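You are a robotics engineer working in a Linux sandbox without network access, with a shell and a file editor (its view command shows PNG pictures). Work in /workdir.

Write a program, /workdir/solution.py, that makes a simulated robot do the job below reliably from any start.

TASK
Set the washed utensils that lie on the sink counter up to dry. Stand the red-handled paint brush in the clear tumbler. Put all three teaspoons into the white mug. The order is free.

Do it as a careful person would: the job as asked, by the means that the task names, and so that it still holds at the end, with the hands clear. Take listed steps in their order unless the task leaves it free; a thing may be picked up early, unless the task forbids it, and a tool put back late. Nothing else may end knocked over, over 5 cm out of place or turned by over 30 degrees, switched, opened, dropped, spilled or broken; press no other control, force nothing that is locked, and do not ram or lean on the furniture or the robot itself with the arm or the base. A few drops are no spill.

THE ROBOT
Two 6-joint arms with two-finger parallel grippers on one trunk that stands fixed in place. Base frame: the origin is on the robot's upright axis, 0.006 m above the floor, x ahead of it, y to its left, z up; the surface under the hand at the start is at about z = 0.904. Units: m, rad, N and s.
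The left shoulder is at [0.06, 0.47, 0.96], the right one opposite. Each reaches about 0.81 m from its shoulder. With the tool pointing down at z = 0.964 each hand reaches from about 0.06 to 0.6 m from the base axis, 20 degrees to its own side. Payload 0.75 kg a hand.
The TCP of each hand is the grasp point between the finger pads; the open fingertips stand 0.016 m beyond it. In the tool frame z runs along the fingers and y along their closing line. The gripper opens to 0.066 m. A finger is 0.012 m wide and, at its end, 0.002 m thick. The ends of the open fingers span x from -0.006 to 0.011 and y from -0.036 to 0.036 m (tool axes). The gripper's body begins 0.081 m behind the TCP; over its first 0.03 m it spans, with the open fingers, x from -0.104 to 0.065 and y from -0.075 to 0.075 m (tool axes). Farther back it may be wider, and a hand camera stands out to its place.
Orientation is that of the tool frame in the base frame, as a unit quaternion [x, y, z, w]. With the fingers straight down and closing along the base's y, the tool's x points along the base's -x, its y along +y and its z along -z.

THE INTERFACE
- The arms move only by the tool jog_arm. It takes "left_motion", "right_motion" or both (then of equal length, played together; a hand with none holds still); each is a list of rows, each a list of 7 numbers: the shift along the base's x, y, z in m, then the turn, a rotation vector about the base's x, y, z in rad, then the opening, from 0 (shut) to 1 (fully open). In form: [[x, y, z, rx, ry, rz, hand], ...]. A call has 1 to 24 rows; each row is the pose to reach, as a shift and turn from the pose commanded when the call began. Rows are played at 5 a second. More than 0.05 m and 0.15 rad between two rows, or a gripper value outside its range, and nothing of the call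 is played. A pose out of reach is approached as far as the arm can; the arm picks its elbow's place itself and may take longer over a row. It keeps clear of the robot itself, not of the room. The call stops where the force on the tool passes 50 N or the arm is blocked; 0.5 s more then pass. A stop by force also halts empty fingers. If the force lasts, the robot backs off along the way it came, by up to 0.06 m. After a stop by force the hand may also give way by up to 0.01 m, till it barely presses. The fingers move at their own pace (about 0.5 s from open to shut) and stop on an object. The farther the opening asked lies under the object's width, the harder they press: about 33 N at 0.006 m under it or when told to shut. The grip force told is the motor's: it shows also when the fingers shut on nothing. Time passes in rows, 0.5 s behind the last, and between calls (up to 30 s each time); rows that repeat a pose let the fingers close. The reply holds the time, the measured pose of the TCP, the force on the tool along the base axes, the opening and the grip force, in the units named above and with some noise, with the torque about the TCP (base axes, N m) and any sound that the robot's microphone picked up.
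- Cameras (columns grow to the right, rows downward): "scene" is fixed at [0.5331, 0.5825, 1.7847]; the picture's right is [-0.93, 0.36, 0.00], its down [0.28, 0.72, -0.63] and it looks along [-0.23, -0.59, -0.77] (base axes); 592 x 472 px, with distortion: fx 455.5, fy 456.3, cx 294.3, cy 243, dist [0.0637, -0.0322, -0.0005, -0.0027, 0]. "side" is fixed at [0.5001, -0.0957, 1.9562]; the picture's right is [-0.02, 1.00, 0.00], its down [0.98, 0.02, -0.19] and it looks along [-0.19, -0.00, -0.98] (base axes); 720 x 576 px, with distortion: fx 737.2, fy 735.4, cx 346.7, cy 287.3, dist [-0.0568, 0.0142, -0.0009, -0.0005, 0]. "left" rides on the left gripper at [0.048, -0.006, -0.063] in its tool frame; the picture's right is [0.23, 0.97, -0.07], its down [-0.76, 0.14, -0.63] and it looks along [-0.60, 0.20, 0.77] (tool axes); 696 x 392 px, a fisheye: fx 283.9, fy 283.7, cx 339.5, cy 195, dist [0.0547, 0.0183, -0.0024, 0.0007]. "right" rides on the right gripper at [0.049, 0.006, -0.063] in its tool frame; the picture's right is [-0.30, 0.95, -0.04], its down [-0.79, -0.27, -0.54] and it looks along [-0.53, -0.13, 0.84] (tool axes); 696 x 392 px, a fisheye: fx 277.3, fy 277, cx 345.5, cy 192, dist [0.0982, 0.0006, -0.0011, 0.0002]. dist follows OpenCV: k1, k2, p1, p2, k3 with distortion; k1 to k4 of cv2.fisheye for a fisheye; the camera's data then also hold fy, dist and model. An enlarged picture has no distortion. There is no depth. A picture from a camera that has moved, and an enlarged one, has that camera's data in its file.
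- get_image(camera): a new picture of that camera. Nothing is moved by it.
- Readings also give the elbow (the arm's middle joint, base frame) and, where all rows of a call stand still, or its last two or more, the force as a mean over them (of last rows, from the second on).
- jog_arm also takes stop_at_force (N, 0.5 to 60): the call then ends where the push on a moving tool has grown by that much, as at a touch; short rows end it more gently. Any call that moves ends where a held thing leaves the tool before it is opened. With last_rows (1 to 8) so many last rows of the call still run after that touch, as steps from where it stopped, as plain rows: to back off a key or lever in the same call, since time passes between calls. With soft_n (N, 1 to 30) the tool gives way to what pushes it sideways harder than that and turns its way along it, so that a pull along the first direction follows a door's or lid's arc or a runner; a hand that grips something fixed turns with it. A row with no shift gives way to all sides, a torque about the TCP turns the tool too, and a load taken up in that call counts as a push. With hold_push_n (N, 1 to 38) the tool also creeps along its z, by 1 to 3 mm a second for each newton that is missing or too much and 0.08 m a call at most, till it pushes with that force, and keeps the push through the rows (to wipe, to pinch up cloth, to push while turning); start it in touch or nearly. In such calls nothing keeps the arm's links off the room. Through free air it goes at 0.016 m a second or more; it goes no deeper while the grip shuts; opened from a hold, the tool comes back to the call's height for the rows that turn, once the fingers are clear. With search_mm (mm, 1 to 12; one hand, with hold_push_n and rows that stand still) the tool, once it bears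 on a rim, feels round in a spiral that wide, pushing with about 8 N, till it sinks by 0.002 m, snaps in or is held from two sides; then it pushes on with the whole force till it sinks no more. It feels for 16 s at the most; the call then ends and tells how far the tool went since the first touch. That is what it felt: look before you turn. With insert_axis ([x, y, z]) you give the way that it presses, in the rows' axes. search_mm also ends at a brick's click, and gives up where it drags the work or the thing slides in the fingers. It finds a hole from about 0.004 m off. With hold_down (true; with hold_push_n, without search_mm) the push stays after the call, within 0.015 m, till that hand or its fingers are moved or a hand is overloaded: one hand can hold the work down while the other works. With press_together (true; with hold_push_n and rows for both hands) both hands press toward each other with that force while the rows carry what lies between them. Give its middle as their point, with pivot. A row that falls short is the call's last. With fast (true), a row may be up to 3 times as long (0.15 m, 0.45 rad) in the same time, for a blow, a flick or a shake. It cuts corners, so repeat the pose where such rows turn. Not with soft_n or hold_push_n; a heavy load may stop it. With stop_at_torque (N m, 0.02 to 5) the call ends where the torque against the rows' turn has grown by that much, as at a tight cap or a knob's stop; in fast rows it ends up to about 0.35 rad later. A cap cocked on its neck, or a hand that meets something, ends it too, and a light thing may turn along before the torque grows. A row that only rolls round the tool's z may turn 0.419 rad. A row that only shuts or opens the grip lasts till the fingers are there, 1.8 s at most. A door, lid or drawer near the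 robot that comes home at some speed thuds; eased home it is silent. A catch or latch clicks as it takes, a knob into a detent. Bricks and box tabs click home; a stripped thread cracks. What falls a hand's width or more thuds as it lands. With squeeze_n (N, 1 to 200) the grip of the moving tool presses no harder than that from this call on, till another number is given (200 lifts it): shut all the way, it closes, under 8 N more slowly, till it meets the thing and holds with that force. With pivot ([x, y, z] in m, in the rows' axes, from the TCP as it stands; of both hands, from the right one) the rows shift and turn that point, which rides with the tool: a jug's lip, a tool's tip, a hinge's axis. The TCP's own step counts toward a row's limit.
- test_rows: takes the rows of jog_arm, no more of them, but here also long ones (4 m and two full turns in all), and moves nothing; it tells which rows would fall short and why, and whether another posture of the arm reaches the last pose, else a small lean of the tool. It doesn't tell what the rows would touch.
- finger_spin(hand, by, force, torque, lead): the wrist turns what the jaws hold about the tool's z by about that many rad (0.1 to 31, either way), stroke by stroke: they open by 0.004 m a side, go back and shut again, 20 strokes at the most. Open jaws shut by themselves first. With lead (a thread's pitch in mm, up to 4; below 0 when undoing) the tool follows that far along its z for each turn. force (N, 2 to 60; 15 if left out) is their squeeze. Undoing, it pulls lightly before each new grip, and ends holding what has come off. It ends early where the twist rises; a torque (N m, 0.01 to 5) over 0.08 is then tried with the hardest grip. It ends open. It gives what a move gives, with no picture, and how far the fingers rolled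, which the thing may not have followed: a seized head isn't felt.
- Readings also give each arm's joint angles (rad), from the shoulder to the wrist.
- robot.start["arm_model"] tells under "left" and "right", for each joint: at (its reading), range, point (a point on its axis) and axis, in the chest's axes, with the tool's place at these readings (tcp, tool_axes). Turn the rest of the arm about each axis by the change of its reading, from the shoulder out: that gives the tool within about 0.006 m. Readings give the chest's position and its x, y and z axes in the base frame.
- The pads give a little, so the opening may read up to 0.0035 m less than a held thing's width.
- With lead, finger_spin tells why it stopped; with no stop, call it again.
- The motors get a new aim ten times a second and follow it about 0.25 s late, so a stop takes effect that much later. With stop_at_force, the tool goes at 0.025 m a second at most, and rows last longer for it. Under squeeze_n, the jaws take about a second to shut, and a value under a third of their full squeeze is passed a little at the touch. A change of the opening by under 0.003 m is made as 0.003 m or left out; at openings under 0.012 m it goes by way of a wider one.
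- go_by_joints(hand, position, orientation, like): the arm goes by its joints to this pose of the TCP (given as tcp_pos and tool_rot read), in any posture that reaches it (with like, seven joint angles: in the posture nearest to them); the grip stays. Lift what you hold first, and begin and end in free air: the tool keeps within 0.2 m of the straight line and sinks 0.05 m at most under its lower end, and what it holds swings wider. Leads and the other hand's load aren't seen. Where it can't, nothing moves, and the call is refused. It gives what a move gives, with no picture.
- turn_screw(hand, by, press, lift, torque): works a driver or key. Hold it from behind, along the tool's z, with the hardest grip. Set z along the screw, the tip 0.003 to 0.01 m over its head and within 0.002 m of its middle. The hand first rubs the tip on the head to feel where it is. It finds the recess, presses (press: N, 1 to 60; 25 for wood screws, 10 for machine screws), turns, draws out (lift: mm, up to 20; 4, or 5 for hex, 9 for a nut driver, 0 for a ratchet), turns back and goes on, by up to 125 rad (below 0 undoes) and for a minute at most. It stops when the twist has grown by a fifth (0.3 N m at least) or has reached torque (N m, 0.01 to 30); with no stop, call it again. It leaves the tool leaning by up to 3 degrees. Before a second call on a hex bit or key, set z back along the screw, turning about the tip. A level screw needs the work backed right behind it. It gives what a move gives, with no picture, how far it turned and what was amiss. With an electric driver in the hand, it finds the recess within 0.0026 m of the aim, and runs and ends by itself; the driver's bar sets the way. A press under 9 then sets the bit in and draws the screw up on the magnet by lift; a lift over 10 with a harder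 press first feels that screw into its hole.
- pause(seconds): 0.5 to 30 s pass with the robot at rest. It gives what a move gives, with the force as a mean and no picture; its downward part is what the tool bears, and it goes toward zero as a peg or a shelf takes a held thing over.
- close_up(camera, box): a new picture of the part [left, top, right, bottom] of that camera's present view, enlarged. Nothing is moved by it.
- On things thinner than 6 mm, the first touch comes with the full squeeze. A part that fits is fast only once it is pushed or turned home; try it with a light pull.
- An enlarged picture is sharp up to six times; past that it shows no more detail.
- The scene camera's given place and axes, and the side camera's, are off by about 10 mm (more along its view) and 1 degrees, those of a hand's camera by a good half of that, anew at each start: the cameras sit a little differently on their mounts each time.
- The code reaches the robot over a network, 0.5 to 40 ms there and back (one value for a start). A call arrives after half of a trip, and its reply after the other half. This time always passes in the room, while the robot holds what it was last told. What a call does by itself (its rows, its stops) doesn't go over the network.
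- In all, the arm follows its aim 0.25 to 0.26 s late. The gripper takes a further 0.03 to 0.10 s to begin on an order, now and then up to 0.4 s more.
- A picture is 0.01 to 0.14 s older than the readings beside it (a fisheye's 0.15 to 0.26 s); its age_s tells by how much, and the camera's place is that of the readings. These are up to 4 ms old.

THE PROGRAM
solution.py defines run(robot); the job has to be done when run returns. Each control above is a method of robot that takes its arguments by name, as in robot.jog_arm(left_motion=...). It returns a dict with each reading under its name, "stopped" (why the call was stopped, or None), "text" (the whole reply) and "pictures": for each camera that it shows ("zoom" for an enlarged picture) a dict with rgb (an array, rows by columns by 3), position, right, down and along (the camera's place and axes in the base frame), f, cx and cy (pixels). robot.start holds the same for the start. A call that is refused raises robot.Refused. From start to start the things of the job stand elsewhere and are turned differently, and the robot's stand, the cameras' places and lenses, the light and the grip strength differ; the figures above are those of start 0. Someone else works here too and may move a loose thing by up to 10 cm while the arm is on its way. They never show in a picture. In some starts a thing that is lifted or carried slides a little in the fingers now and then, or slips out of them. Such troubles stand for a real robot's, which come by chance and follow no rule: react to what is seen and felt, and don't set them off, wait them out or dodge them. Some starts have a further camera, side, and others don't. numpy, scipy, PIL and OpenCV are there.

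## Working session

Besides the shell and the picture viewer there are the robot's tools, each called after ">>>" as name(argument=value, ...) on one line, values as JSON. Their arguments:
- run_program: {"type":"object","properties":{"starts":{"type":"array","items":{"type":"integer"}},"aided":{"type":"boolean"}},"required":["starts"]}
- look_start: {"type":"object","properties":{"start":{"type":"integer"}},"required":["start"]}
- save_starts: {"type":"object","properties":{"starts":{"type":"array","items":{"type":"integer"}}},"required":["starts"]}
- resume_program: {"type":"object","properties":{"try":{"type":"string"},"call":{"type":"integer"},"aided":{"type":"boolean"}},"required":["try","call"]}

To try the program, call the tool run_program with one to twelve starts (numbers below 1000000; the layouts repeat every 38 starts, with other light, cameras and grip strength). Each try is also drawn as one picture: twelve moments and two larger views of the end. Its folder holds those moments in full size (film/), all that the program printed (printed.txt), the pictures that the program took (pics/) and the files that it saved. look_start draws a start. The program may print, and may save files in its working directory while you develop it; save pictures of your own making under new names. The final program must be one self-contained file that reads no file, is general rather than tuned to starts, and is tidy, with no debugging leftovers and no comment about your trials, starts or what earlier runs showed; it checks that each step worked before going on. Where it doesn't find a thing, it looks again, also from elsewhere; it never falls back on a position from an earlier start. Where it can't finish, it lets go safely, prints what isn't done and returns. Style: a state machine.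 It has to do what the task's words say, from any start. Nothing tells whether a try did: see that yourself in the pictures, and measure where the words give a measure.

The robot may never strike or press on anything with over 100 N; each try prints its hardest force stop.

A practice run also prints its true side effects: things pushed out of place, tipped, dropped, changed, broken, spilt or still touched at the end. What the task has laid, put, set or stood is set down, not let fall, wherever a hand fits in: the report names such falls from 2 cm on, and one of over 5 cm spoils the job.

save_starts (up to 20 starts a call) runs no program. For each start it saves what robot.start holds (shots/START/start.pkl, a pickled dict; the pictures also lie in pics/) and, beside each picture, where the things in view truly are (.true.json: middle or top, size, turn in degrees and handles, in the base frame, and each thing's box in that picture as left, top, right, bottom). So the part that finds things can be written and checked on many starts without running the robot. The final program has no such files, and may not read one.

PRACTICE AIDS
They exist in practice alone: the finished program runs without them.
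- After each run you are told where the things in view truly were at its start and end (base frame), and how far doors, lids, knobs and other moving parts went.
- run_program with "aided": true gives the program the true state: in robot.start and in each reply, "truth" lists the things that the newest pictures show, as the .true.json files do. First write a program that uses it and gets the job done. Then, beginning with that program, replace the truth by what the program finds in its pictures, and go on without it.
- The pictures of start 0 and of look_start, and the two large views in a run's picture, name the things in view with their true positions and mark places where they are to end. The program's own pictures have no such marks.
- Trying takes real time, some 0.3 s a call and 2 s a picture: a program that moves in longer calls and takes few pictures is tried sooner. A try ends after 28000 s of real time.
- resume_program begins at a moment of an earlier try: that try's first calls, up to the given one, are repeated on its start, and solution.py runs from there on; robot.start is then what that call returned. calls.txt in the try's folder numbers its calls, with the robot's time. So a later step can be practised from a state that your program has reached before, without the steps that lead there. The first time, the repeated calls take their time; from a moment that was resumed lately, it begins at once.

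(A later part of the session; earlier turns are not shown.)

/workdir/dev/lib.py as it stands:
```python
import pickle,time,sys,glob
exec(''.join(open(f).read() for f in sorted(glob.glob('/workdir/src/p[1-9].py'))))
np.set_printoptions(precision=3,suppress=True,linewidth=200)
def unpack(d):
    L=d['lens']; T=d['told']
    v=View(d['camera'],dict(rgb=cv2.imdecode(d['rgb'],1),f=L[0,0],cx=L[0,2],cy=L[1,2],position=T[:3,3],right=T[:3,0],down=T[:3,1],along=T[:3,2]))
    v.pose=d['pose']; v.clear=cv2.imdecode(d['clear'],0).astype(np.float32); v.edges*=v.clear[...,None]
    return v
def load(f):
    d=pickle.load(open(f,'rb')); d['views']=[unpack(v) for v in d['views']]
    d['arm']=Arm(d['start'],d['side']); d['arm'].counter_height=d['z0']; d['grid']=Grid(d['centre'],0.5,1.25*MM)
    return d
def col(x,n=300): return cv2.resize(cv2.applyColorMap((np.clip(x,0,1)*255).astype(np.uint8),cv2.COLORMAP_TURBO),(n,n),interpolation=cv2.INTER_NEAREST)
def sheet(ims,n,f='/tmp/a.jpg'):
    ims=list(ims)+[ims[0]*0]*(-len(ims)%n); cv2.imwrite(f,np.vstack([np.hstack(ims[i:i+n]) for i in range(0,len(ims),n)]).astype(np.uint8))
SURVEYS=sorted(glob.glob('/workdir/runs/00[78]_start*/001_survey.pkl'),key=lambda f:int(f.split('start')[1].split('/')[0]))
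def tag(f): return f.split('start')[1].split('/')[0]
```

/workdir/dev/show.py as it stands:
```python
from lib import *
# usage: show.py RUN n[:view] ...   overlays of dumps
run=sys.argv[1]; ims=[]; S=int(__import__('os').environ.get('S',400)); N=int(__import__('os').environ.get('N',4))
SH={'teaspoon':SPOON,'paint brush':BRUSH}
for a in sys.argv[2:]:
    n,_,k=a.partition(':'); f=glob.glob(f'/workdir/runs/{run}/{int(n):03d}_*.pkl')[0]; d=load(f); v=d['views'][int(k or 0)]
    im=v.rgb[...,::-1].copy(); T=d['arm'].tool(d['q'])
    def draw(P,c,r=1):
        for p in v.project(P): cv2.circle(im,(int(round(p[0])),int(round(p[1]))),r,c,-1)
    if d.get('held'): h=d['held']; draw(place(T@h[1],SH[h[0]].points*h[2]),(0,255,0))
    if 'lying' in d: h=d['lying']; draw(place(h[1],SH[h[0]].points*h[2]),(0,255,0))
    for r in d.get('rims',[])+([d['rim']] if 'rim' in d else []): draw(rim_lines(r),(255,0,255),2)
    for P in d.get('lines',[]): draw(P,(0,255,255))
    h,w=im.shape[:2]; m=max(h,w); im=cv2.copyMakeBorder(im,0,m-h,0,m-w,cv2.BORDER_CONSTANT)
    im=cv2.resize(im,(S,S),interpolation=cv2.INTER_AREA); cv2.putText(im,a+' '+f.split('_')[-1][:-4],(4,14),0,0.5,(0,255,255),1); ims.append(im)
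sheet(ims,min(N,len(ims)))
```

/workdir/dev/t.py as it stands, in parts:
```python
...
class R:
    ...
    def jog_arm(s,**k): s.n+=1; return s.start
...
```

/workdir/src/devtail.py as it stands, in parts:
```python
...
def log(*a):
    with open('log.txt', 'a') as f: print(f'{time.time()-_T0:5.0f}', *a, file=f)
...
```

View /tmp/a.jpg

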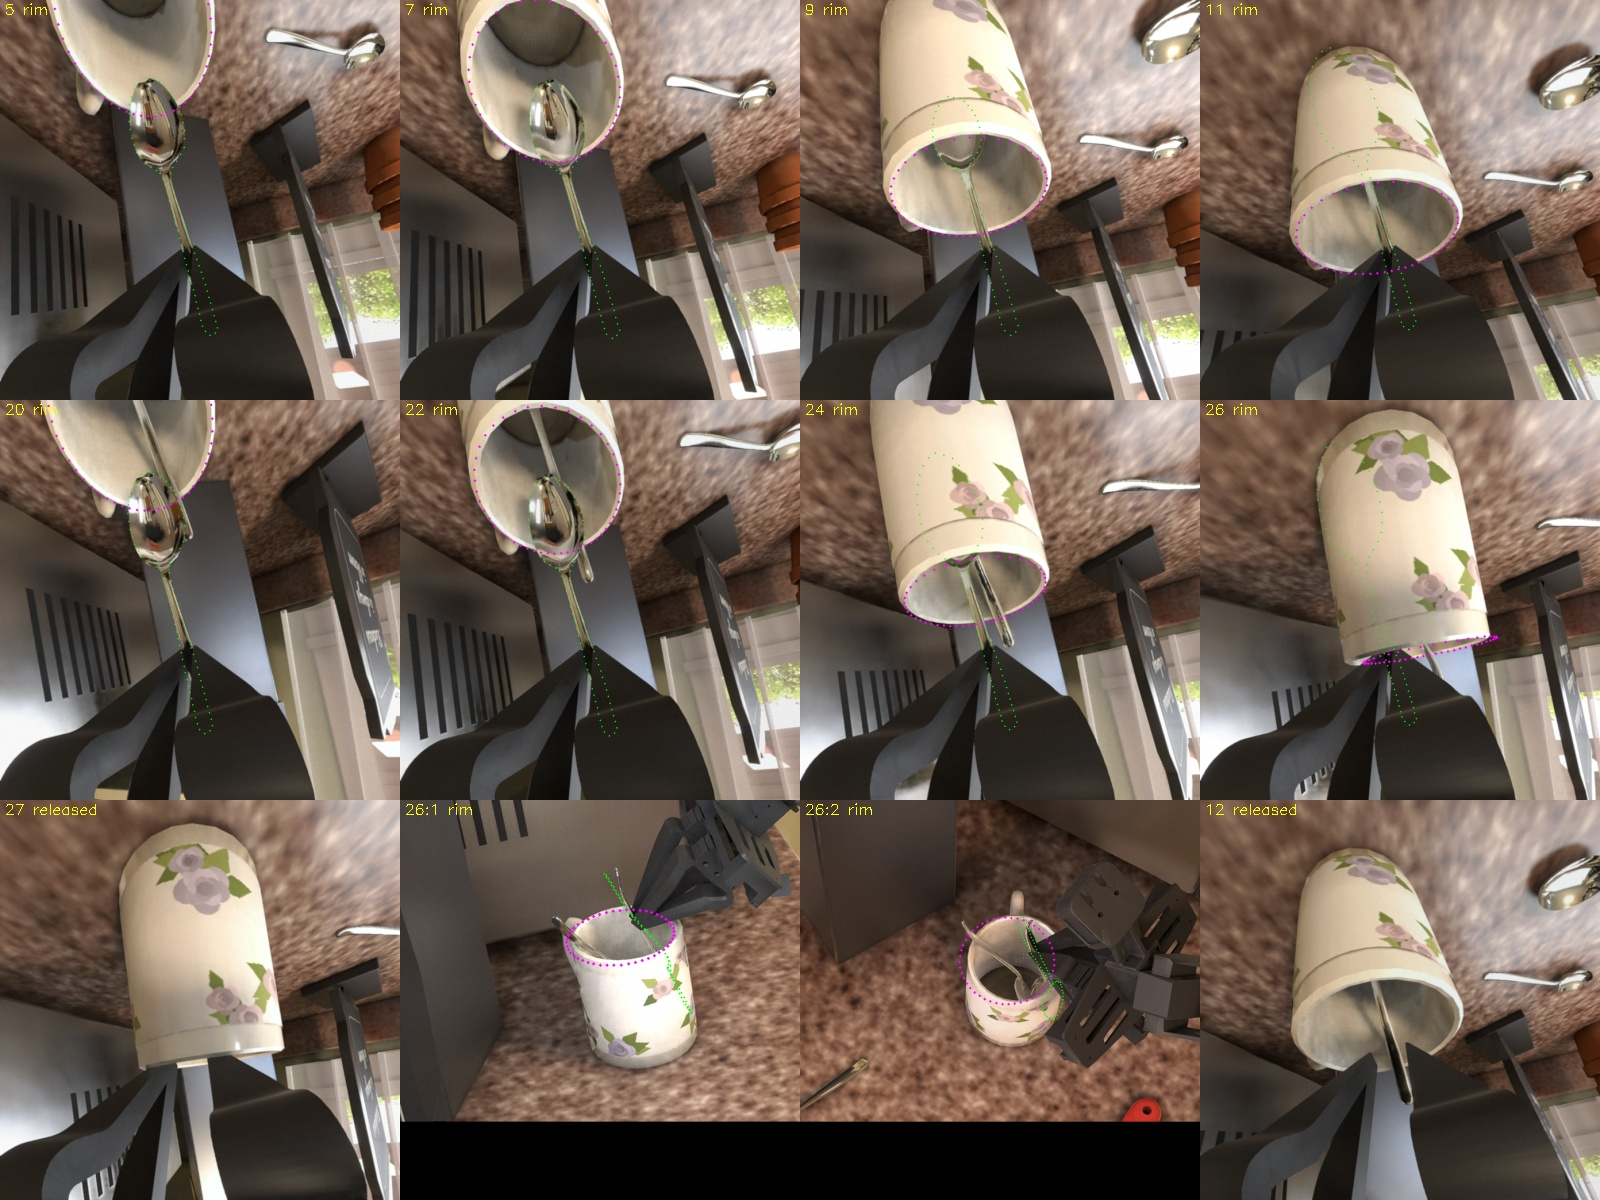

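```bash
cd /workdir && cat > dev/lg.sh <<'E'
#!/bin/bash
# usage: lg.sh RUN [grep -v pattern]
grep -Ev "${2:-  move|STATE}" /workdir/runs/$1/log.txt | sed -E 's/np\.float(32|64)\(([^)]*)\)/\2/g; s/array\(\[ */[/g; s/ *\]\)/]/g; s/  +/ /g; s/, /,/g; s/teaspoon/s/g; s/paint brush/b/g; s/tumbler/t/g; s/'"'"'//g' | cut -c1-${W:-170}
E
chmod +x dev/lg.sh; W=130 dev/lg.sh 009_start0 "  move|STATE| rim "; echo; W=130 dev/lg.sh 009_start26 "  move|STATE| rim "
```

```text
 79 survey 1 [(b,[0.503,-0.147]),(s,[0.295,-0.013]),(s,[0.419,-0.098]),(s,[0.36 ,-0.108])] [(jar,[0.53 ,0.102,0.091,0.031]),(mug,[
 89 plans [(2.7,[0.295,-0.013],-22,30,0,None),(5.3,[0.295,-0.013],12,-0,0,-22,30,0),(5.3,[0.419,-0.098],12,-0,0,-22,30,0),(4.6,[0.
 113 hover 2 score 0.66 [0.406 1.281 0. ]
 142 shut 0.0071 tip 0.0010464554990011858 off [ 3.949 -1.172 1.151]
 148 held 3 score 0.58 open 0.0069 tip [-8.739 -1.937 14.078]
 148 carry (2.7832926155688447,[-0.198,-0.22 ,-0.955])
 164 held 4 score 0.60 open 0.0069 tip [1.029 0.937 0.141]
 170 held 6 score 0.65 open 0.0069 tip [-0.521 -1.056 -0.402]
 177 held 8 score 0.55 open 0.0069 tip [ 0.115 -0.823 -0.998]
 183 held 10 score 0.48 open 0.0069 tip [-16.826 1.991 22.308]
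 187 released 12
 241 survey 13 [(b,[0.503,-0.147]),(s,[0.419,-0.098]),(s,[0.36 ,-0.107])] [(jar,[0.53 ,0.102,0.09 ,0.031]),(mug,[0.417,0.067,0.094
 250 plans [(8.2,[0.419,-0.098],-22,-0,7,None),(8.1,[0.419,-0.098],12,-0,0,-22,30,0),(7.9,[0.36 ,-0.107],12,30,0,None),(8.1,[0.36 
 281 hover 14 score 0.71 [-0.456 -2.487 0. ]
 301 shut 0.0043 tip 0.0009030995871647449 off [ 4.85 -0.612 1.881]
 306 held 15 score 0.87 open 0.0043 tip [-0.479 0.826 4.383]
 306 carry (7.487301984885155,[0.148,0.256,0.955])
 323 held 16 score 0.85 open 0.0043 tip [ 0.519 -0.192 -0.373]
 328 held 18 score 0.80 open 0.0043 tip [-16.908 1.407 20.918]
 340 held 20 score 0.65 open 0.0043 tip [-30.731 -3.748 2.763]
 350 CALL 113 jog_arm clock: 189.7 | left_tcp_pos: [0.3002,0.4698,1.157] | left_tool_rot: [-0.001,1.0,0.0,-0.004] | left_force: [-
 356 held 22 score 0.77 open 0.0045 tip [-17.814 2.448 0.786]
 427 survey 23 [(b,[0.504,-0.147])] [(jar,[0.53 ,0.102,0.092,0.031]),(mug,[0.407,-0.195,0.094,0.036]),(t,[0.432,-0.292,0.086,0.036
 427 carry (7.281090493969487,[-0.217,-0.377,0.9])
 447 held 24 score 0.83 open 0.0045 tip [12.519 -0.745 7.496]
 453 held 26 score 0.84 open 0.0045 tip [-2.028 -0.592 -0.666]
 464 held 28 score 0.82 open 0.0045 tip [-21.134 0.122 7.493]
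 476 held 30 score 0.84 open 0.0045 tip [19.412 1.153 5.224]
 479 CALL 153 jog_arm clock: 242.2 | left_tcp_pos: [0.3002,0.4698,1.157] | left_tool_rot: [-0.001,1.0,0.0,-0.004] | left_force: [-
 483 held 32 score 0.40 open 0.0171 tip [-39.399 -6.964 0.556]
 534 survey 33 [(b,[0.504,-0.147]),(s,[0.429,-0.095])] [(jar,[0.53 ,0.103,0.091,0.031]),(mug,[0.378,-0.221,0.095,0.036]),(t,[0.432
 534 carry (2.634325078755833,[-0.217,-0.377,0.9])
 562 held 34 score 0.51 open 0.0171 tip [ 1.656 -4.052 -1.693]
 568 held 36 score 0.43 open 0.0171 tip [ 7.191 -0.397 1.353]
 576 held 38 score 0.53 open 0.0171 tip [1.445 8.446 2.98 ]
 582 held 40 score 0.39 open 0.0171 tip [-23.936 -10.43 -10.869]
 585 released 42
 633 survey 43 [(b,[0.504,-0.147]),(s,[0.43 ,-0.096])] [(jar,[0.53 ,0.102,0.091,0.031]),(mug,[0.381,-0.223,0.094,0.038]),(t,[0.433
 635 plans []
 636 plans [(3.5,[0.504,-0.147],28,-10,0,28,20,0)]
 653 hover 44 score 0.85 [1.965 0.872 0. ]
 667 shut 0.0466 tip 0.0005908943613741752 off [-3.461 3.216 -0.107]
 671 held 45 score 0.69 open 0.0466 tip [ 5.287 -0.291 9.986]
 716 survey 46 [(b,[0.499,-0.161]),(s,[0.43 ,-0.096])] [(jar,[0.53 ,0.102,0.091,0.031]),(mug,[0.381,-0.223,0.094,0.038]),(t,[0.432
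 718 plans []
 720 plans [(8.4,[0.499,-0.161],-28,0,0,28,20,0)]
 733 hover 47 score 0.86 [ 0.501 -0.677 0. ]
 743 shut 0.0204 tip 0.00014794129461626407 off [ 1.124 -2.606 -0.192]
 748 held 48 score 0.80 open 0.0204 tip [ 0.285 -1.853 1.463]
 832 survey 49 [(b,[0.289,-0.038]),(s,[0.43 ,-0.097])] [(jar,[0.53 ,0.102,0.091,0.03]),(mug,[0.381,-0.223,0.094,0.038]),(t,[0.432,
 835 plans []
 835 plans [(1.9,[0.289,-0.038],28,20,-7,None),(3.8,[0.289,-0.038],28,20,0,28,20,0)]
 855 hover 50 score 0.81 [-0.415 -0.827 0. ]
 882 shut 0.0475 tip 0.001723657750703024 off [-1.688 4.195 -3.072]
 885 held 51 score 0.81 open 0.0473 tip [-1.701 -4.29 9.011]
 885 carry (1.50417759622926,[0.181,0.081,0.98])
 929 survey 52 [(b,[0.272,-0.055]),(s,[0.43 ,-0.096])] [(jar,[0.53 ,0.102,0.091,0.03]),(mug,[0.382,-0.222,0.095,0.038]),(t,[0.433,
 931 plans []
 933 plans []
 987 survey 53 [(b,[0.272,-0.054]),(s,[0.43 ,-0.097])] [(jar,[0.53 ,0.102,0.09 ,0.03]),(mug,[0.382,-0.223,0.095,0.038]),(t,[0.433,
 989 plans []
 989 plans [(0.9,[0.272,-0.054],28,20,0,None),(3.4,[0.272,-0.054],28,-0,0,28,20,0)]
 1008 hover 54 score 0.80 [-0.029 -0.245 0. ]
 1033 shut 0.0468 tip 0.0019041754744628311 off [-0.757 4.695 -2.348]
 1037 held 55 score 0.82 open 0.0468 tip [ 0.189 -1.886 5.244]
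 1037 carry (0.8418147424094671,[0.194,0.041,0.98])
 1052 held 56 score 0.77 open 0.0468 tip [-0.706 1.906 5.268]
 1056 held 58 score 0.81 open 0.0468 tip [ 0.983 -0.352 -3.795]
 1063 held 60 score 0.80 open 0.0468 tip [-0.893 -0.004 -0.059]
 1070 held 62 score 0.83 open 0.0468 tip [ 0.269 -0.276 -1.759]
 1074 released 64
 1114 survey 65 [(s,[0.43 ,-0.096])] [(jar,[0.53 ,0.102,0.091,0.03]),(mug,[0.382,-0.223,0.095,0.038]),(t,[0.433,-0.292,0.087,0.036
 1117 plans []
 1117 plans []
 1162 survey 66 [(s,[0.43 ,-0.097])] [(jar,[0.53 ,0.102,0.09 ,0.031]),(mug,[0.381,-0.224,0.094,0.038]),(t,[0.433,-0.292,0.086,0.03
 1165 plans []
 1165 plans []
 1209 survey 67 [(s,[0.43 ,-0.096])] [(jar,[0.53 ,0.102,0.091,0.03]),(mug,[0.382,-0.223,0.094,0.038]),(t,[0.434,-0.292,0.086,0.036
 1212 plans []
 1212 plans []

 74 survey 1 [(b,[0.327,-0.135]),(s,[0.487,-0.126]),(s,[0.409,-0.131]),(s,[0.605,-0.164])] [(jar,[0.592,0.068,0.095,0.031]),(mug,[
 87 plans [(5.3,[0.487,-0.126],12,-0,0,-22,20,0),(3.8,[0.409,-0.131],-22,20,7,None),(5.3,[0.409,-0.131],12,-0,0,-22,20,0),(6.4,[0.
 115 hover 2 score 0.75 [-0.175 0.054 0. ]
 128 shut 0.0059 tip 0.0009640544493864679 off [ 1.508 0.294 -0.505]
 132 held 3 score 0.71 open 0.0059 tip [-1.041 2.31 -0.42 ]
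 132 carry (4.20922984322048,[-0.148,-0.256,-0.955])
 144 held 4 score 0.75 open 0.0059 tip [-4.634 0.868 11.576]
 152 held 6 score 0.70 open 0.0059 tip [-0.228 0.065 0.147]
 162 held 8 score 0.51 open 0.0059 tip [-1.449 -1.047 5.473]
 173 held 10 score 0.24 open 0.0059 tip [-9.516 -1.943 2.913]
 179 released 12
 231 survey 13 [(b,[0.327,-0.135]),(s,[0.487,-0.126]),(s,[0.604,-0.163])] [(jar,[0.592,0.067,0.096,0.031]),(mug,[0.464,0.036,0.094
 240 plans [(11.4,[0.487,-0.126],-22,-0,14,None),(6.0,[0.487,-0.126],12,-0,0,-22,30,0),(7.1,[0.604,-0.163],12,-10,-14,-22,30,0)]
 270 hover 14 score 0.82 [0.447 0.362 0. ]
 282 shut 0.0033 tip -0.0008904031314443429 off [-0.517 -0.414 0.88 ]
 287 held 15 score 0.70 open 0.0000 tip [17.358 -1.286 -7.329]
 376 survey 16 [(b,[0.328,-0.137]),(s,[0.438,-0.092]),(s,[0.605,-0.163]),(s,[0.834,0.197])] [(jar,[0.592,0.067,0.095,0.031]),(mug,
 387 plans [(7.4,[0.438,-0.092],-12,10,0,None),(6.0,[0.438,-0.092],12,-0,0,-22,30,0),(10.7,[0.605,-0.163],12,10,-21,None),(7.1,[0.
 430 hover 17 score 0.72 [-1.163 1.355 0. ]
 449 shut 0.0036 tip -0.0004209852823723638 off [-2.114 -0.672 0.336]
 454 held 18 score 0.95 open 0.0036 tip [14.322 -1.681 -2.705]
 542 survey 19 [(b,[0.327,-0.134]),(s,[0.427,-0.146]),(s,[0.604,-0.163])] [(jar,[0.592,0.067,0.096,0.031]),(mug,[0.465,0.037,0.094
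 548 plans [(3.4,[0.427,-0.146],-22,30,0,None),(6.1,[0.427,-0.146],12,-10,0,-22,30,0),(11.6,[0.604,-0.163],12,20,-28,-22,30,0)]
 580 hover 20 score 0.65 [-0.398 -0.604 0. ]
 596 shut 0.0059 tip -0.00016210748920952173 off [0.264 0.332 0.323]
 601 held 21 score 0.60 open 0.0059 tip [-0.49 -1.248 4.415]
 601 carry (3.1397574644935555,[-0.1 ,-0.111,-0.989])
 612 held 22 score 0.68 open 0.0059 tip [-0.597 1.505 0.867]
 624 held 24 score 0.72 open 0.0059 tip [ 0.251 0.051 -0.82 ]
 630 held 26 score 0.55 open 0.0059 tip [-1.774 -1.108 9.03 ]
 636 held 28 score 0.34 open 0.0059 tip [ 20.821 -2.319 -18.385]
 641 released 30
 684 survey 31 [(b,[0.327,-0.135]),(s,[0.605,-0.164])] [(jar,[0.592,0.067,0.096,0.031]),(mug,[0.463,0.036,0.094,0.036]),(t,[0.455,
 687 plans [(11.7,[0.605,-0.164],12,-10,-14,-12,20,0)]
 704 hover 32 score 0.81 [-0.692 -0.268 0. ]
 717 shut 0.004 tip 0.0009666176637587141 off [-0.23 -1.974 -0.569]
 722 held 33 score 0.63 open 0.0013 tip [-2.748 -0.273 2.749]
 800 survey 34 [(b,[0.327,-0.135]),(s,[0.429,-0.128])] [(jar,[0.592,0.067,0.095,0.031]),(mug,[0.464,0.037,0.093,0.036]),(t,[0.454,
 805 plans [(12.9,[0.429,-0.128],-12,20,0,None),(15.5,[0.429,-0.128],12,-0,0,-12,20,0)]
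 834 hover 35 score 0.69 [1.091 0.726 0. ]
 856 shut 0.0063 tip -0.0006496486561728687 off [0.706 0.352 0.931]
 859 held 36 score 0.49 open 0.0017 tip [ 3.577 4.948 -22.177]
 860 carry None
 939 survey 37 [(b,[0.327,-0.135]),(s,[0.436,-0.111])] [(jar,[0.592,0.067,0.095,0.031]),(mug,[0.462,0.037,0.093,0.038]),(t,[0.454,
 944 plans [(18.9,[0.436,-0.111],-22,10,-7,None),(20.5,[0.436,-0.111],12,-0,0,-12,20,0)]
 980 hover 38 score 0.67 [ 0.686 -0.45 0. ]
 993 shut 0.0059 tip 0.000220739293942826 off [1.246 0.089 0.019]
 996 held 39 score 0.62 open 0.0020 tip [-2.402 1.001 4.651]
 997 carry (6.105117865288425,[-0.029,-0.006,-1.])
 1006 held 40 score 0.71 open 0.0020 tip [ 4.56 0.465 -22.09 ]
 1011 held 42 score 0.70 open 0.0020 tip [-3.553 3.345 -7.258]
 1018 held 44 score 0.61 open 0.0020 tip [ -8.912 11.815 -36.87 ]
 1025 CALL 305 jog_arm clock: 503.8 | left_tcp_pos: [0.3,0.4697,1.1575] | left_tool_rot: [-0.001,1.0,-0.002,-0.004] | left_force: 
 1029 held 46 score 0.81 open 0.0020 tip [ -4.56 4.611 -22.438]
 1088 survey 47 [(b,[0.332,-0.136])] [(jar,[0.593,0.067,0.094,0.03]),(mug,[0.416,0.014,0.094,0.036]),(t,[0.454,-0.286,0.085,0.036]
 1088 carry None
 1171 survey 48 [(b,[0.333,-0.135]),(s,[0.476,-0.185])] [(jar,[0.592,0.068,0.096,0.031]),(mug,[0.417,0.014,0.094,0.036]),(t,[0.454
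 1176 plans [(6.3,[0.476,-0.185],-22,10,-7,None),(11.0,[0.476,-0.185],12,-0,-7,-12,20,0)]
 1216 hover 49 score 0.80 [-0.152 0.055 0. ]
 1230 shut 0.0063 tip -8.133678834263205e-05 off [-1.296 4.198 0.377]
 1235 held 50 score 0.71 open 0.0063 tip [ 4.027 -2.377 -2.368]
 1235 carry (5.83718086852702,[-0.029,0.006,-1.])
 1249 held 51 score 0.80 open 0.0063 tip [-1.98 -0.975 1.103]
 1256 held 53 score 0.80 open 0.0063 tip [-0.094 0.653 -1.1 ]
 1264 held 55 score 0.57 open 0.0059 tip [ 2.545 9.462 -31.541]
 1275 held 57 score 0.26 open 0.0020 tip [ -3.307 13.817 -35.622]
 1286 CALL 386 jog_arm clock: 621.3 | left_tcp_pos: [0.3,0.4697,1.1575] | left_tool_rot: [-0.001,1.0,-0.002,-0.004] | left_force: 
 1295 CALL 391 jog_arm clock: 626.8 | left_tcp_pos: [0.3,0.4697,1.1575] | left_tool_rot: [-0.001,1.0,-0.002,-0.004] | left_force: 
 1337 survey 58 [(b,[0.333,-0.136]),(s,[0.834,0.187])] [(jar,[0.592,0.067,0.095,0.031]),(mug,[0.398,0.003,0.094,0.036]),(t,[0.454,
 1340 plans []
 1340 plans [(0.8,[0.333,-0.136],28,20,0,None),(3.4,[0.333,-0.136],28,-0,0,28,20,0)]
 1363 hover 59 score 0.75 [ 0.382 -0.409 0. ]
```

```bash
cd /workdir/dev && S=330 N=5 python3 show.py 009_start26 3 5 15 18 33 36 39 41 43 45 41:1 43:1 45:1 54 56 && cp /tmp/a.jpg /tmp/b.jpg && S=330 N=5 python3 show.py 009_start0 3 15 17 19 21 22 17:1 19:1 21:1 29
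```

```text
(no output)
```

View /tmp/b.jpg

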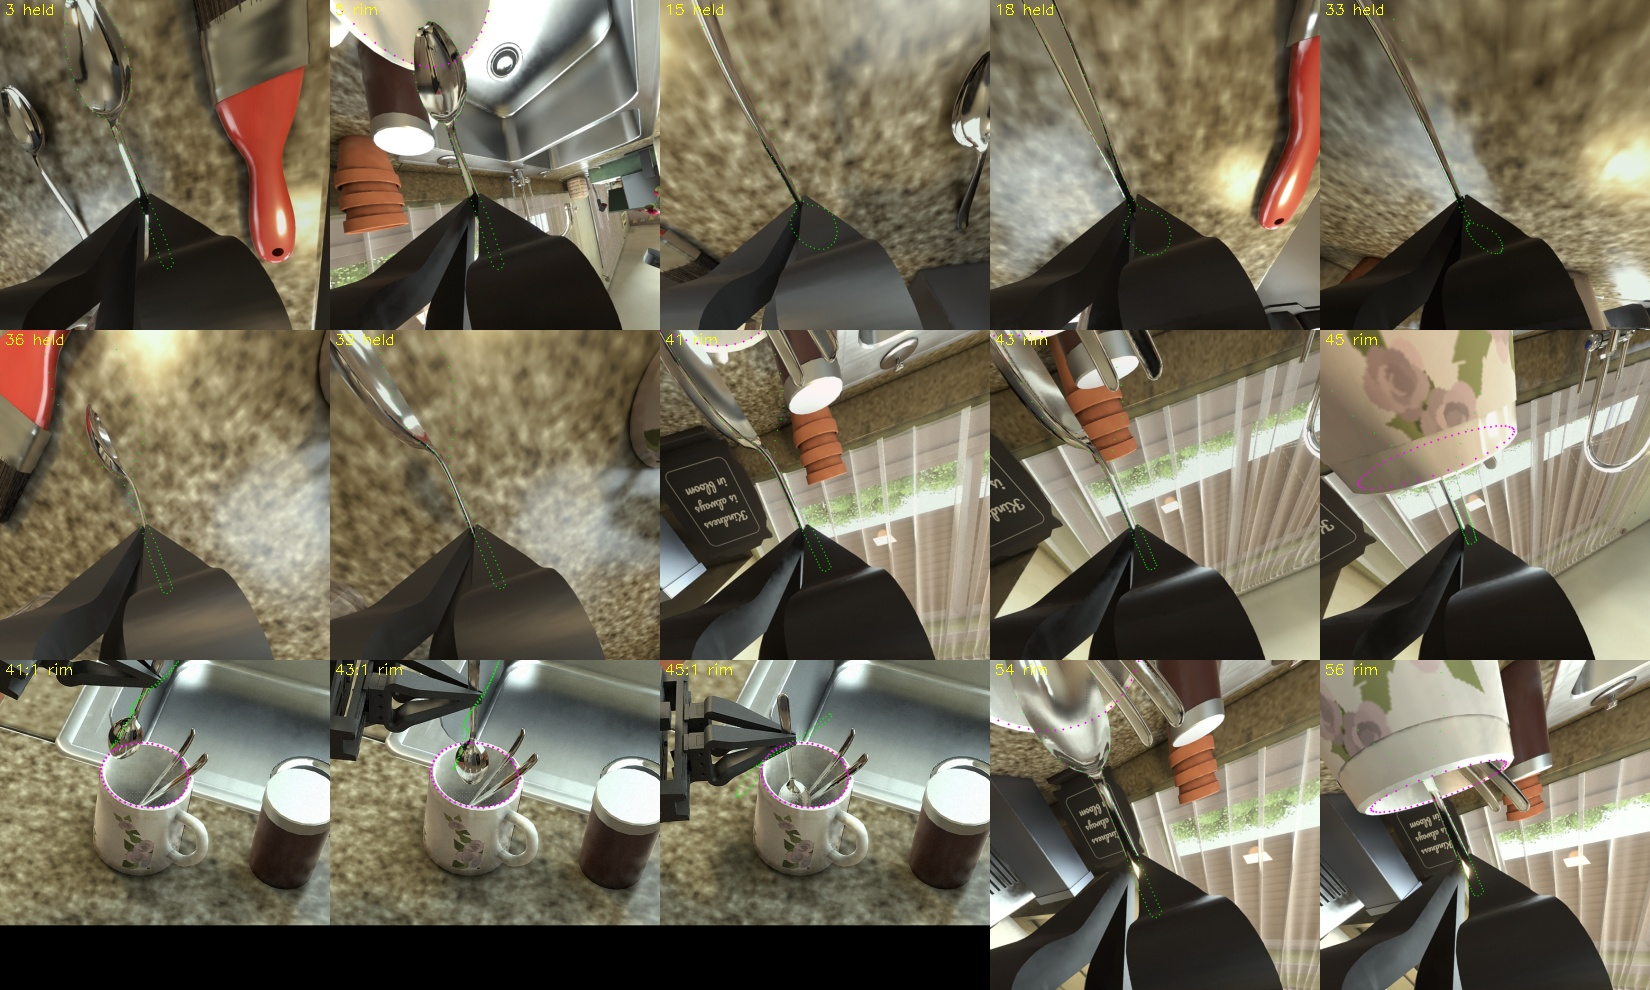

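View /tmp/a.jpg

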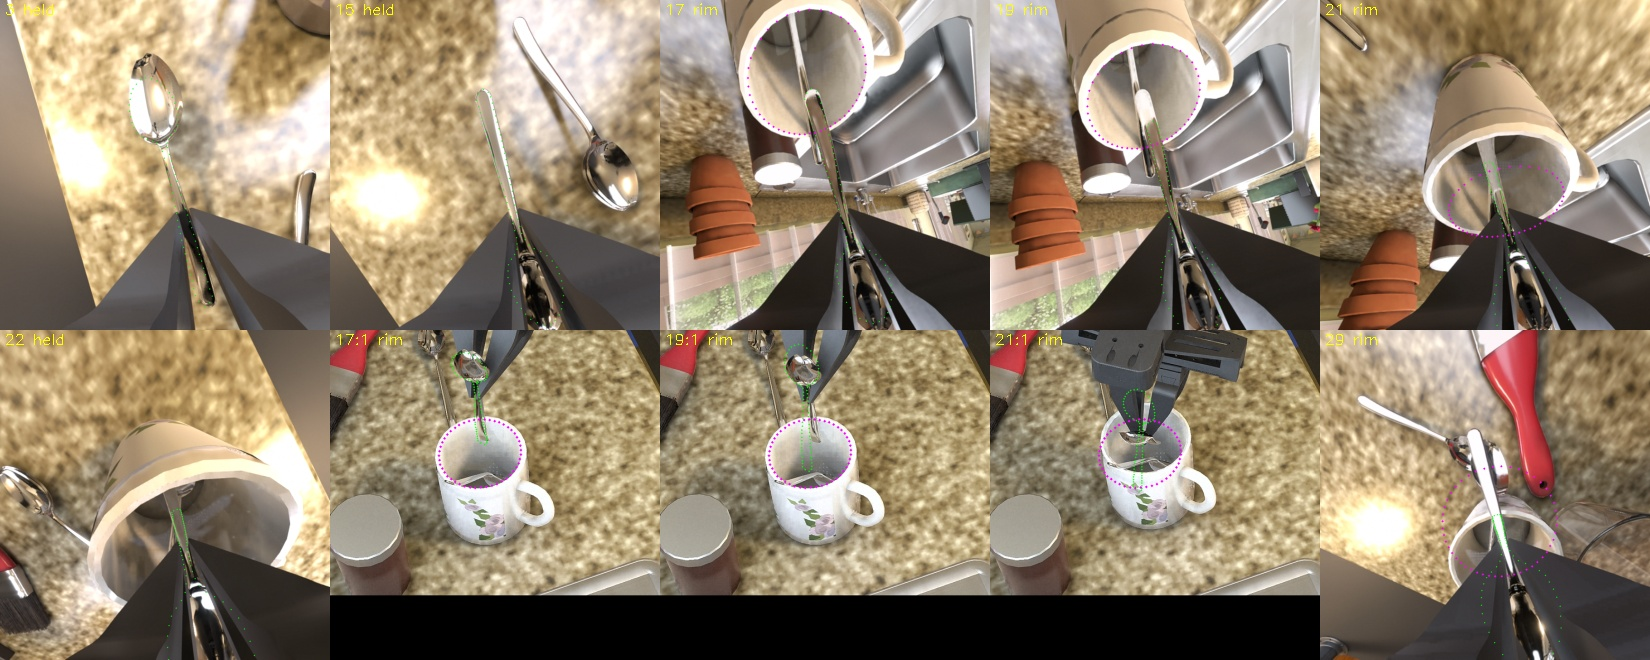

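```bash
cd /workdir && grep -n -E "STATE GRASP|STATE CARRY|STATE SET" runs/009_start26/log.txt | tr '\n' ' '; grep -A12 "hover 35" runs/009_start26/log.txt | cut -c1-200; sed -n '1,2p;240,250p' runs/009_start26/calls.txt | cut -c1-150
```

```text
19:  115 STATE GRASP 29 28:  132 STATE CARRY 38 64:  270 STATE GRASP 83 71:  287 STATE SET_DOWN 90 92:  430 STATE GRASP 119 100:  454 STATE SET_DOWN 127 120:  580 STATE GRASP 155 127:  601 STATE CARRY 162 160:  704 STATE GRASP 202 171:  722 STATE SET_DOWN 213 194:  834 STATE GRASP 243 202:  859 STATE CARRY 251 204:  860 STATE SET_DOWN 251 227:  980 STATE GRASP 282 234:  996 STATE CARRY 289 262: 1088 STATE CARRY 324 264: 1088 STATE SET_DOWN 324 284: 1216 STATE GRASP 352 291: 1235 STATE CARRY 359   834 hover 35 score 0.69 [1.091 0.726 0.   ]
  834 STATE GRASP 243
  836   move 244 t 409.7 to [ 0.455 -0.14   0.042] err [ 3.3 -0.7  0.3] dq [-3 -1 -2 -6 -9 -8] s -1.0 F [26.9, 16.6, 3.6]
  839   move 245 t 411.0 to [ 0.45  -0.137  0.027] err [-0.7 -0.1 -1.8] dq [ 0  1  5  2 -2  2] s -1.0 F [26.5, 17.3, 3.8]
  842   move 246 t 412.5 to [ 0.447 -0.135  0.016] err [-0.3  0.8  3.1] dq [ 2 -1 -8  0  8  5] s -1.0 F [22.3, 14.1, 2.0]
  844   move 247 t 413.8 to [ 0.446 -0.135  0.015] err [-0.3 -0.   0.5] dq [ 0 -2  2  1 -1 -4] s -0.5 F [18.7, 12.5, 2.6]
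  856 shut 0.0063 tip -0.0006496486561728687 off [0.706 0.352 0.931]
  858   move 250 t 423.4 to [ 0.458 -0.141  0.049] err [-1.8 -0.9 -0.4] dq [ 1 -3  7 -2  3  4] s 1.0 F [-25.6, -16.7, -7.1]
  859 held 36 score 0.49 open 0.0017 tip [  3.577   4.948 -22.177]
  859 STATE CARRY 251
  860 carry None
  860 STATE SET_DOWN 251
  863   move 252 t 425.2 to [ 0.461 -0.124  0.049] err [-0.2  0.1 -2.3] dq [ 0  6 -2  1  2  0] s 1.0 F [-23.8, -16.3, -4.5]
1 0.1 s close_up
2 0.2 s close_up
240 392.7 s close_up
241 404.9 s jog_arm
242 408.1 s jog_arm
243 408.1 s close_up
244 409.7 s jog_arm
245 411.0 s jog_arm
246 412.5 s jog_arm
247 413.8 s jog_arm
248 415.4 s jog_arm
249 421.9 s jog_arm
250 423.4 s jog_arm
```

```bash
cd /workdir && cat > solution.py <<'E'
import numpy as np
def run(robot):
    def j(rows, **k):
        r = robot.jog_arm(right_motion=rows, **k); print(round(r['clock'],1), r['right_opening'], r['right_gripper_force'], r['stopped'], k, end=' | '); return r
    def pic(): robot.close_up(camera='right', box=[120,0,570,250])
    up = np.array([0.012,-0.006,0.034])
    def move(v, g, n=4): return j([[*(v*min(i+1,n)/n),0,0,0,g] for i in range(n+1)])
    for s in (4, 7, 10):
        j([[0]*6+[0]]*2, squeeze_n=s); move(up, 0); pic(); j([[0]*6+[0]]*5); move(-up, 0); j([[0]*6+[0.2]]*2); print()
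    j([[0]*6+[0]]*2, squeeze_n=6); move(up, 0); pic()
    for s in (10, 15, 20, 26, 200):
        j([[0,0,0.001,0,0,0,0],[0]*7,[0]*7], squeeze_n=s)
    pic()
E
```

```text
(no output)
```

>>> resume_program(try="009_start26", call=248, aided=true)

```text
start 26: the program ran to its end; ended at 450 s after 27 calls; force stops 0; side effects: teaspoon is still touched; picture: runs/010_start26/film.png
truly, at the start (base frame, m): teaspoon middle [0.398, -0.134, 0.912], turned -86.0 degrees; transfer-wrapped mug middle [0.472, 0.025, 0.952], turned -26.0 degrees; teaspoon middle [0.477, -0.13, 0.912], turned -89.0 degrees; teaspoon middle [0.594, -0.168, 0.912], turned 104.0 degrees; paint brush middle [0.317, -0.139, 0.912], turned -85.0 degrees; tumbler middle [0.443, -0.289, 0.948], turned 100.0 degrees; tall steel canister lid middle [0.62, -0.373, 1.186], turned 173.0 degrees; tall steel canister middle [0.62, -0.373, 1.051], turned 173.0 degrees; tap spout middle [0.711, 0.605, 1.177], turned to 0.0 degrees (shut 0.0, open 60.0)
truly, at the end (base frame, m): teaspoon middle [0.461, 0.041, 0.968], turned -115.0 degrees; transfer-wrapped mug middle [0.471, 0.025, 0.952], turned -26.0 degrees; teaspoon middle [0.463, 0.033, 0.967], turned -150.0 degrees; teaspoon middle [0.429, -0.135, 0.95], turned 155.0 degrees; paint brush middle [0.317, -0.139, 0.912], turned -85.0 degrees; tumbler middle [0.443, -0.289, 0.948], turned 100.0 degrees; spoon drawer middle [0.426, -0.198, 0.749], slid to 0.0397 (shut 0.0, open 0.351); jar of cloves middle [0.583, 0.063, 0.953], turned -168.0 degrees; tall steel canister middle [0.62, -0.373, 1.051], turned 173.0 degrees; chalkboard sign middle [0.767, -0.255, 1.056], turned -104.0 degrees; tall steel canister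 lid middle [0.62, -0.373, 1.186], turned 173.0 degrees; terracotta pot middle [0.785, 0.048, 0.95], turned 151.0 degrees; terracotta pot middle [0.785, 0.048, 0.993], turned 151.0 degrees; terracotta pot middle [0.785, 0.048, 1.036], turned 151.0 degrees; tap spout middle [0.711, 0.605, 1.177], turned to 0.0 degrees (shut 0.0, open 60.0)
truly, parts that move: tap spout turns from 0 (shut) to 60 (open) degrees: 0 at the start, 0 to 0 on the way, 0 at the end; spoon drawer slides from 0 (shut) to 351 (open) mm: 39.7 at the start, 39.7 to 39.7 on the way, 39.7 at the end; microwave door turns from 0 (shut) to 100 (open) degrees: 0 at the start, 0 to 0 on the way, 0 at the end
417.4 0.0063 6.0 None {'squeeze_n': 4} | 418.9 0.0063 6.2 None {} | 420.5 0.0063 5.8 None {} | 422.0 0.0063 5.8 None {} | 424.0 0.0132 0.2 None {} | 
425.8 0.0063 7.6 None {'squeeze_n': 7} | 427.3 0.0063 7.4 None {} | 428.9 0.0063 8.0 None {} | 430.4 0.0063 7.4 None {} | 432.4 0.0132 0.1 None {} | 
434.2 0.0059 11.0 None {'squeeze_n': 10} | 435.7 0.0059 11.3 None {} | 437.3 0.0059 11.6 None {} | 438.8 0.0059 11.0 None {} | 440.8 0.0129 0.1 None {} | 
442.6 0.0063 7.9 None {'squeeze_n': 6} | 444.1 0.0063 7.6 None {} | 445.3 0.0063 7.9 None {'squeeze_n': 10} | 446.4 0.0059 15.6 None {'squeeze_n': 15} | 447.5 0.0059 19.3 None {'squeeze_n': 20} | 448.6 0.0059 19.6 None {'squeeze_n': 26} | 449.8 0.0056 32.9 None {'squeeze_n': 200} |
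```

```bash
cd /workdir && cat > solution.py <<'E'
import numpy as np
def run(robot):
    def j(rows, **k):
        r = robot.jog_arm(right_motion=rows, **k); print(round(r['clock']), round(r['right_opening']*1e3,1), round(r['right_gripper_force']), r['stopped'] or '', end='| '); return r
    def pic(): robot.close_up(camera='right', box=[120,0,570,250])
    def wait(n):
        for _ in range(n): r = robot.pause(seconds=8); print(round(r['right_opening']*1e3,1), end=' ')
    up = np.array([0.012,-0.006,0.034])
    def move(v, g, n=4): return j([[*(v*min(i+1,n)/n),0,0,0,g] for i in range(n+1)])
    for s in (4, 8, 15, 200):
        j([[0]*6+[0]]*2, squeeze_n=s); move(up, 0); pic(); wait(6); pic(); move(-up, 0); j([[0]*6+[0.2]]*2); print()
E
```

```text
(no output)
```

>>> resume_program(try="009_start26", call=248, aided=true)

```text
start 26: the program ran to its end; ended at 644 s after 48 calls; force stops 0; side effects: the hand isn't clear of teaspoon; picture: runs/011_start26/film.png
truly, at the start (base frame, m): teaspoon middle [0.398, -0.134, 0.912], turned -86.0 degrees; transfer-wrapped mug middle [0.472, 0.025, 0.952], turned -26.0 degrees; teaspoon middle [0.477, -0.13, 0.912], turned -89.0 degrees; teaspoon middle [0.594, -0.168, 0.912], turned 104.0 degrees; paint brush middle [0.317, -0.139, 0.912], turned -85.0 degrees; tumbler middle [0.443, -0.289, 0.948], turned 100.0 degrees; tall steel canister lid middle [0.62, -0.373, 1.186], turned 173.0 degrees; tall steel canister middle [0.62, -0.373, 1.051], turned 173.0 degrees; tap spout middle [0.711, 0.605, 1.177], turned to 0.0 degrees (shut 0.0, open 60.0)
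truly, at the end (base frame, m): teaspoon middle [0.461, 0.041, 0.968], turned -115.0 degrees; transfer-wrapped mug middle [0.471, 0.025, 0.952], turned -26.0 degrees; teaspoon middle [0.463, 0.033, 0.967], turned -150.0 degrees; teaspoon middle [0.419, -0.13, 0.912], turned 156.0 degrees; paint brush middle [0.317, -0.139, 0.912], turned -85.0 degrees; tumbler middle [0.443, -0.289, 0.948], turned 100.0 degrees; spoon drawer middle [0.426, -0.198, 0.749], slid to 0.0397 (shut 0.0, open 0.351); jar of cloves middle [0.583, 0.063, 0.953], turned -168.0 degrees; tall steel canister middle [0.62, -0.373, 1.051], turned 173.0 degrees; chalkboard sign middle [0.767, -0.255, 1.056], turned -104.0 degrees; terracotta pot middle [0.785, 0.048, 0.95], turned 151.0 degrees; terracotta pot middle [0.785, 0.048, 0.993], turned 151.0 degrees; tall steel canister lid middle [0.62, -0.373, 1.186], turned 173.0 degrees; terracotta pot middle [0.785, 0.048, 1.036], turned 151.0 degrees; tap spout middle [0.711, 0.605, 1.177], turned to 0.0 degrees (shut 0.0, open 60.0)
truly, parts that move: tap spout turns from 0 (shut) to 60 (open) degrees: 0 at the start, 0 to 0 on the way, 0 at the end; spoon drawer slides from 0 (shut) to 351 (open) mm: 39.7 at the start, 39.7 to 39.7 on the way, 39.7 at the end
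417 6.3 6 | 419 6.3 6 | 6.3 6.3 6.3 6.3 6.3 6.3 472 6.3 6 | 474 13.2 0 | 
475 6.3 6 | 476 6.3 6 | 6.3 6.3 6.3 6.3 6.3 6.3 529 6.3 6 | 531 13.2 0 | 
532 5.9 15 | 534 5.9 16 | 5.9 5.9 5.9 5.9 5.9 5.9 586 5.9 15 | 587 12.9 0 | 
589 5.3 33 | 590 5.3 33 | 5.3 5.3 5.3 5.3 5.3 5.3 643 5.3 33 | 644 13.2 0 |
```

```bash
cd /workdir/dev && cat > pics.py <<'E'
from lib import *
fs=sorted(glob.glob(f'/workdir/runs/{sys.argv[1]}/pics/*.png'))[-int(sys.argv[2]):]
sheet([cv2.resize(cv2.imread(f),(300,300),interpolation=cv2.INTER_AREA) for f in fs],4)
E
python3 pics.py 011_start26 8
```

```text
(no output)
```

View /tmp/a.jpg

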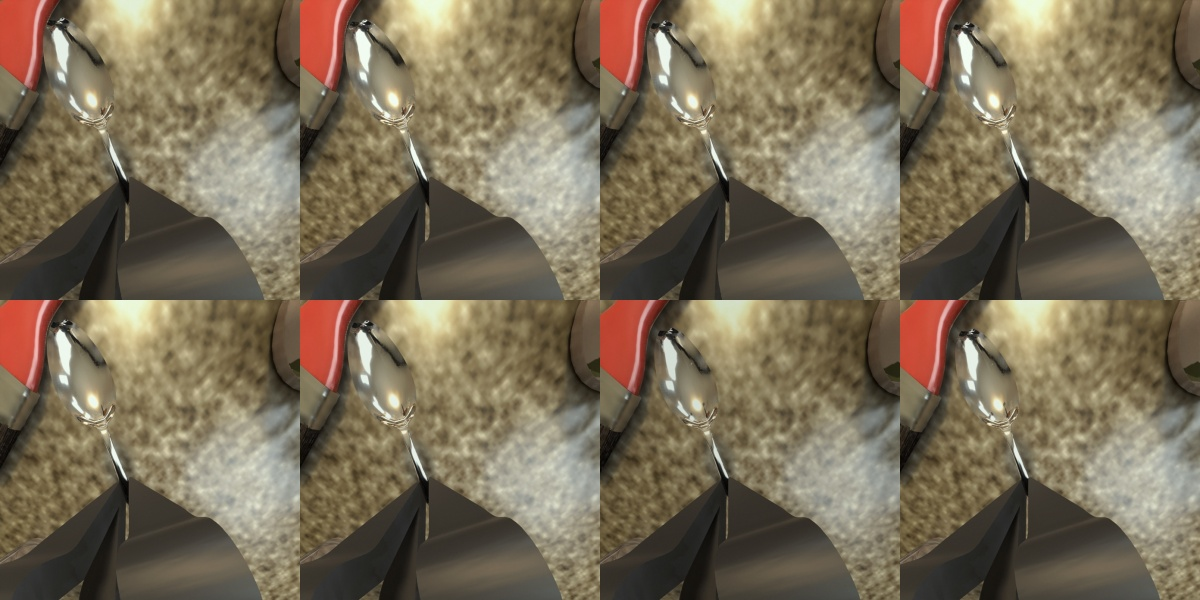

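```bash
cd /workdir && cat > solution.py <<'E'
import numpy as np
def run(robot):
    def j(rows, **k):
        r = robot.jog_arm(right_motion=rows, **k); print(round(r['clock']), round(r['right_opening']*1e3,1), round(r['right_gripper_force']), r['stopped'] or '', end='| '); return r
    def pic(): robot.close_up(camera='right', box=[120,0,570,250])
    up = np.array([0.012,-0.006,0.034])
    def move(v, g, n=4): return j([[*(v*min(i+1,n)/n),0,0,0,g] for i in range(n+1)])
    for s in range(4):
        j([[0]*6+[g] for g in (0.09,0,0,0)]); pic(); move(up*[1,1,1.4], 0); pic(); move(-up*[1,1,1.4], 0); j([[0]*6+[0.2]]*2); print()
E
```

```text
(no output)
```

>>> resume_program(try="009_start26", call=248, aided=true)

```text
start 26: the program ran to its end; ended at 451 s after 24 calls; force stops 0; side effects: teaspoon is still touched; picture: runs/012_start26/film.png
truly, at the start (base frame, m): teaspoon middle [0.398, -0.134, 0.912], turned -86.0 degrees; transfer-wrapped mug middle [0.472, 0.025, 0.952], turned -26.0 degrees; teaspoon middle [0.477, -0.13, 0.912], turned -89.0 degrees; teaspoon middle [0.594, -0.168, 0.912], turned 104.0 degrees; paint brush middle [0.317, -0.139, 0.912], turned -85.0 degrees; tumbler middle [0.443, -0.289, 0.948], turned 100.0 degrees; tall steel canister lid middle [0.62, -0.373, 1.186], turned 173.0 degrees; tall steel canister middle [0.62, -0.373, 1.051], turned 173.0 degrees; tap spout middle [0.711, 0.605, 1.177], turned to 0.0 degrees (shut 0.0, open 60.0)
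truly, at the end (base frame, m): teaspoon middle [0.461, 0.041, 0.968], turned -115.0 degrees; transfer-wrapped mug middle [0.471, 0.025, 0.952], turned -26.0 degrees; teaspoon middle [0.463, 0.033, 0.967], turned -150.0 degrees; teaspoon middle [0.435, -0.15, 0.912], turned 151.0 degrees; paint brush middle [0.317, -0.139, 0.912], turned -85.0 degrees; tumbler middle [0.443, -0.289, 0.948], turned 100.0 degrees; spoon drawer middle [0.426, -0.198, 0.749], slid to 0.0397 (shut 0.0, open 0.351); jar of cloves middle [0.583, 0.063, 0.953], turned -168.0 degrees; tall steel canister middle [0.62, -0.373, 1.051], turned 173.0 degrees; chalkboard sign middle [0.767, -0.255, 1.056], turned -104.0 degrees; terracotta pot middle [0.785, 0.048, 0.95], turned 151.0 degrees; terracotta pot middle [0.785, 0.048, 0.993], turned 151.0 degrees; tall steel canister lid middle [0.62, -0.373, 1.186], turned 173.0 degrees; terracotta pot middle [0.785, 0.048, 1.036], turned 151.0 degrees; tap spout middle [0.711, 0.605, 1.177], turned to 0.0 degrees (shut 0.0, open 60.0)
truly, parts that move: tap spout turns from 0 (shut) to 60 (open) degrees: 0 at the start, 0 to 0 on the way, 0 at the end; spoon drawer slides from 0 (shut) to 351 (open) mm: 39.7 at the start, 39.7 to 39.7 on the way, 39.7 at the end
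422 6.3 4 | 423 6.3 4 | 425 6.6 4 | 427 13.5 0 | 
429 5.6 26 | 430 5.6 25 | 432 5.6 25 | 434 13.5 0 | 
440 6.3 4 | 442 0.0 25 stopped in row 5 (right hand): the held thing left the tool; the commanded pose is now the measured one| 444 0.0 25 | 445 12.5 0 | 
446 0.0 24 | 448 0.0 23 | 449 0.0 22 | 451 12.9 0 |
```

```bash
cd /workdir/dev && python3 pics.py 012_start26 8
```

```text
(no output)
```

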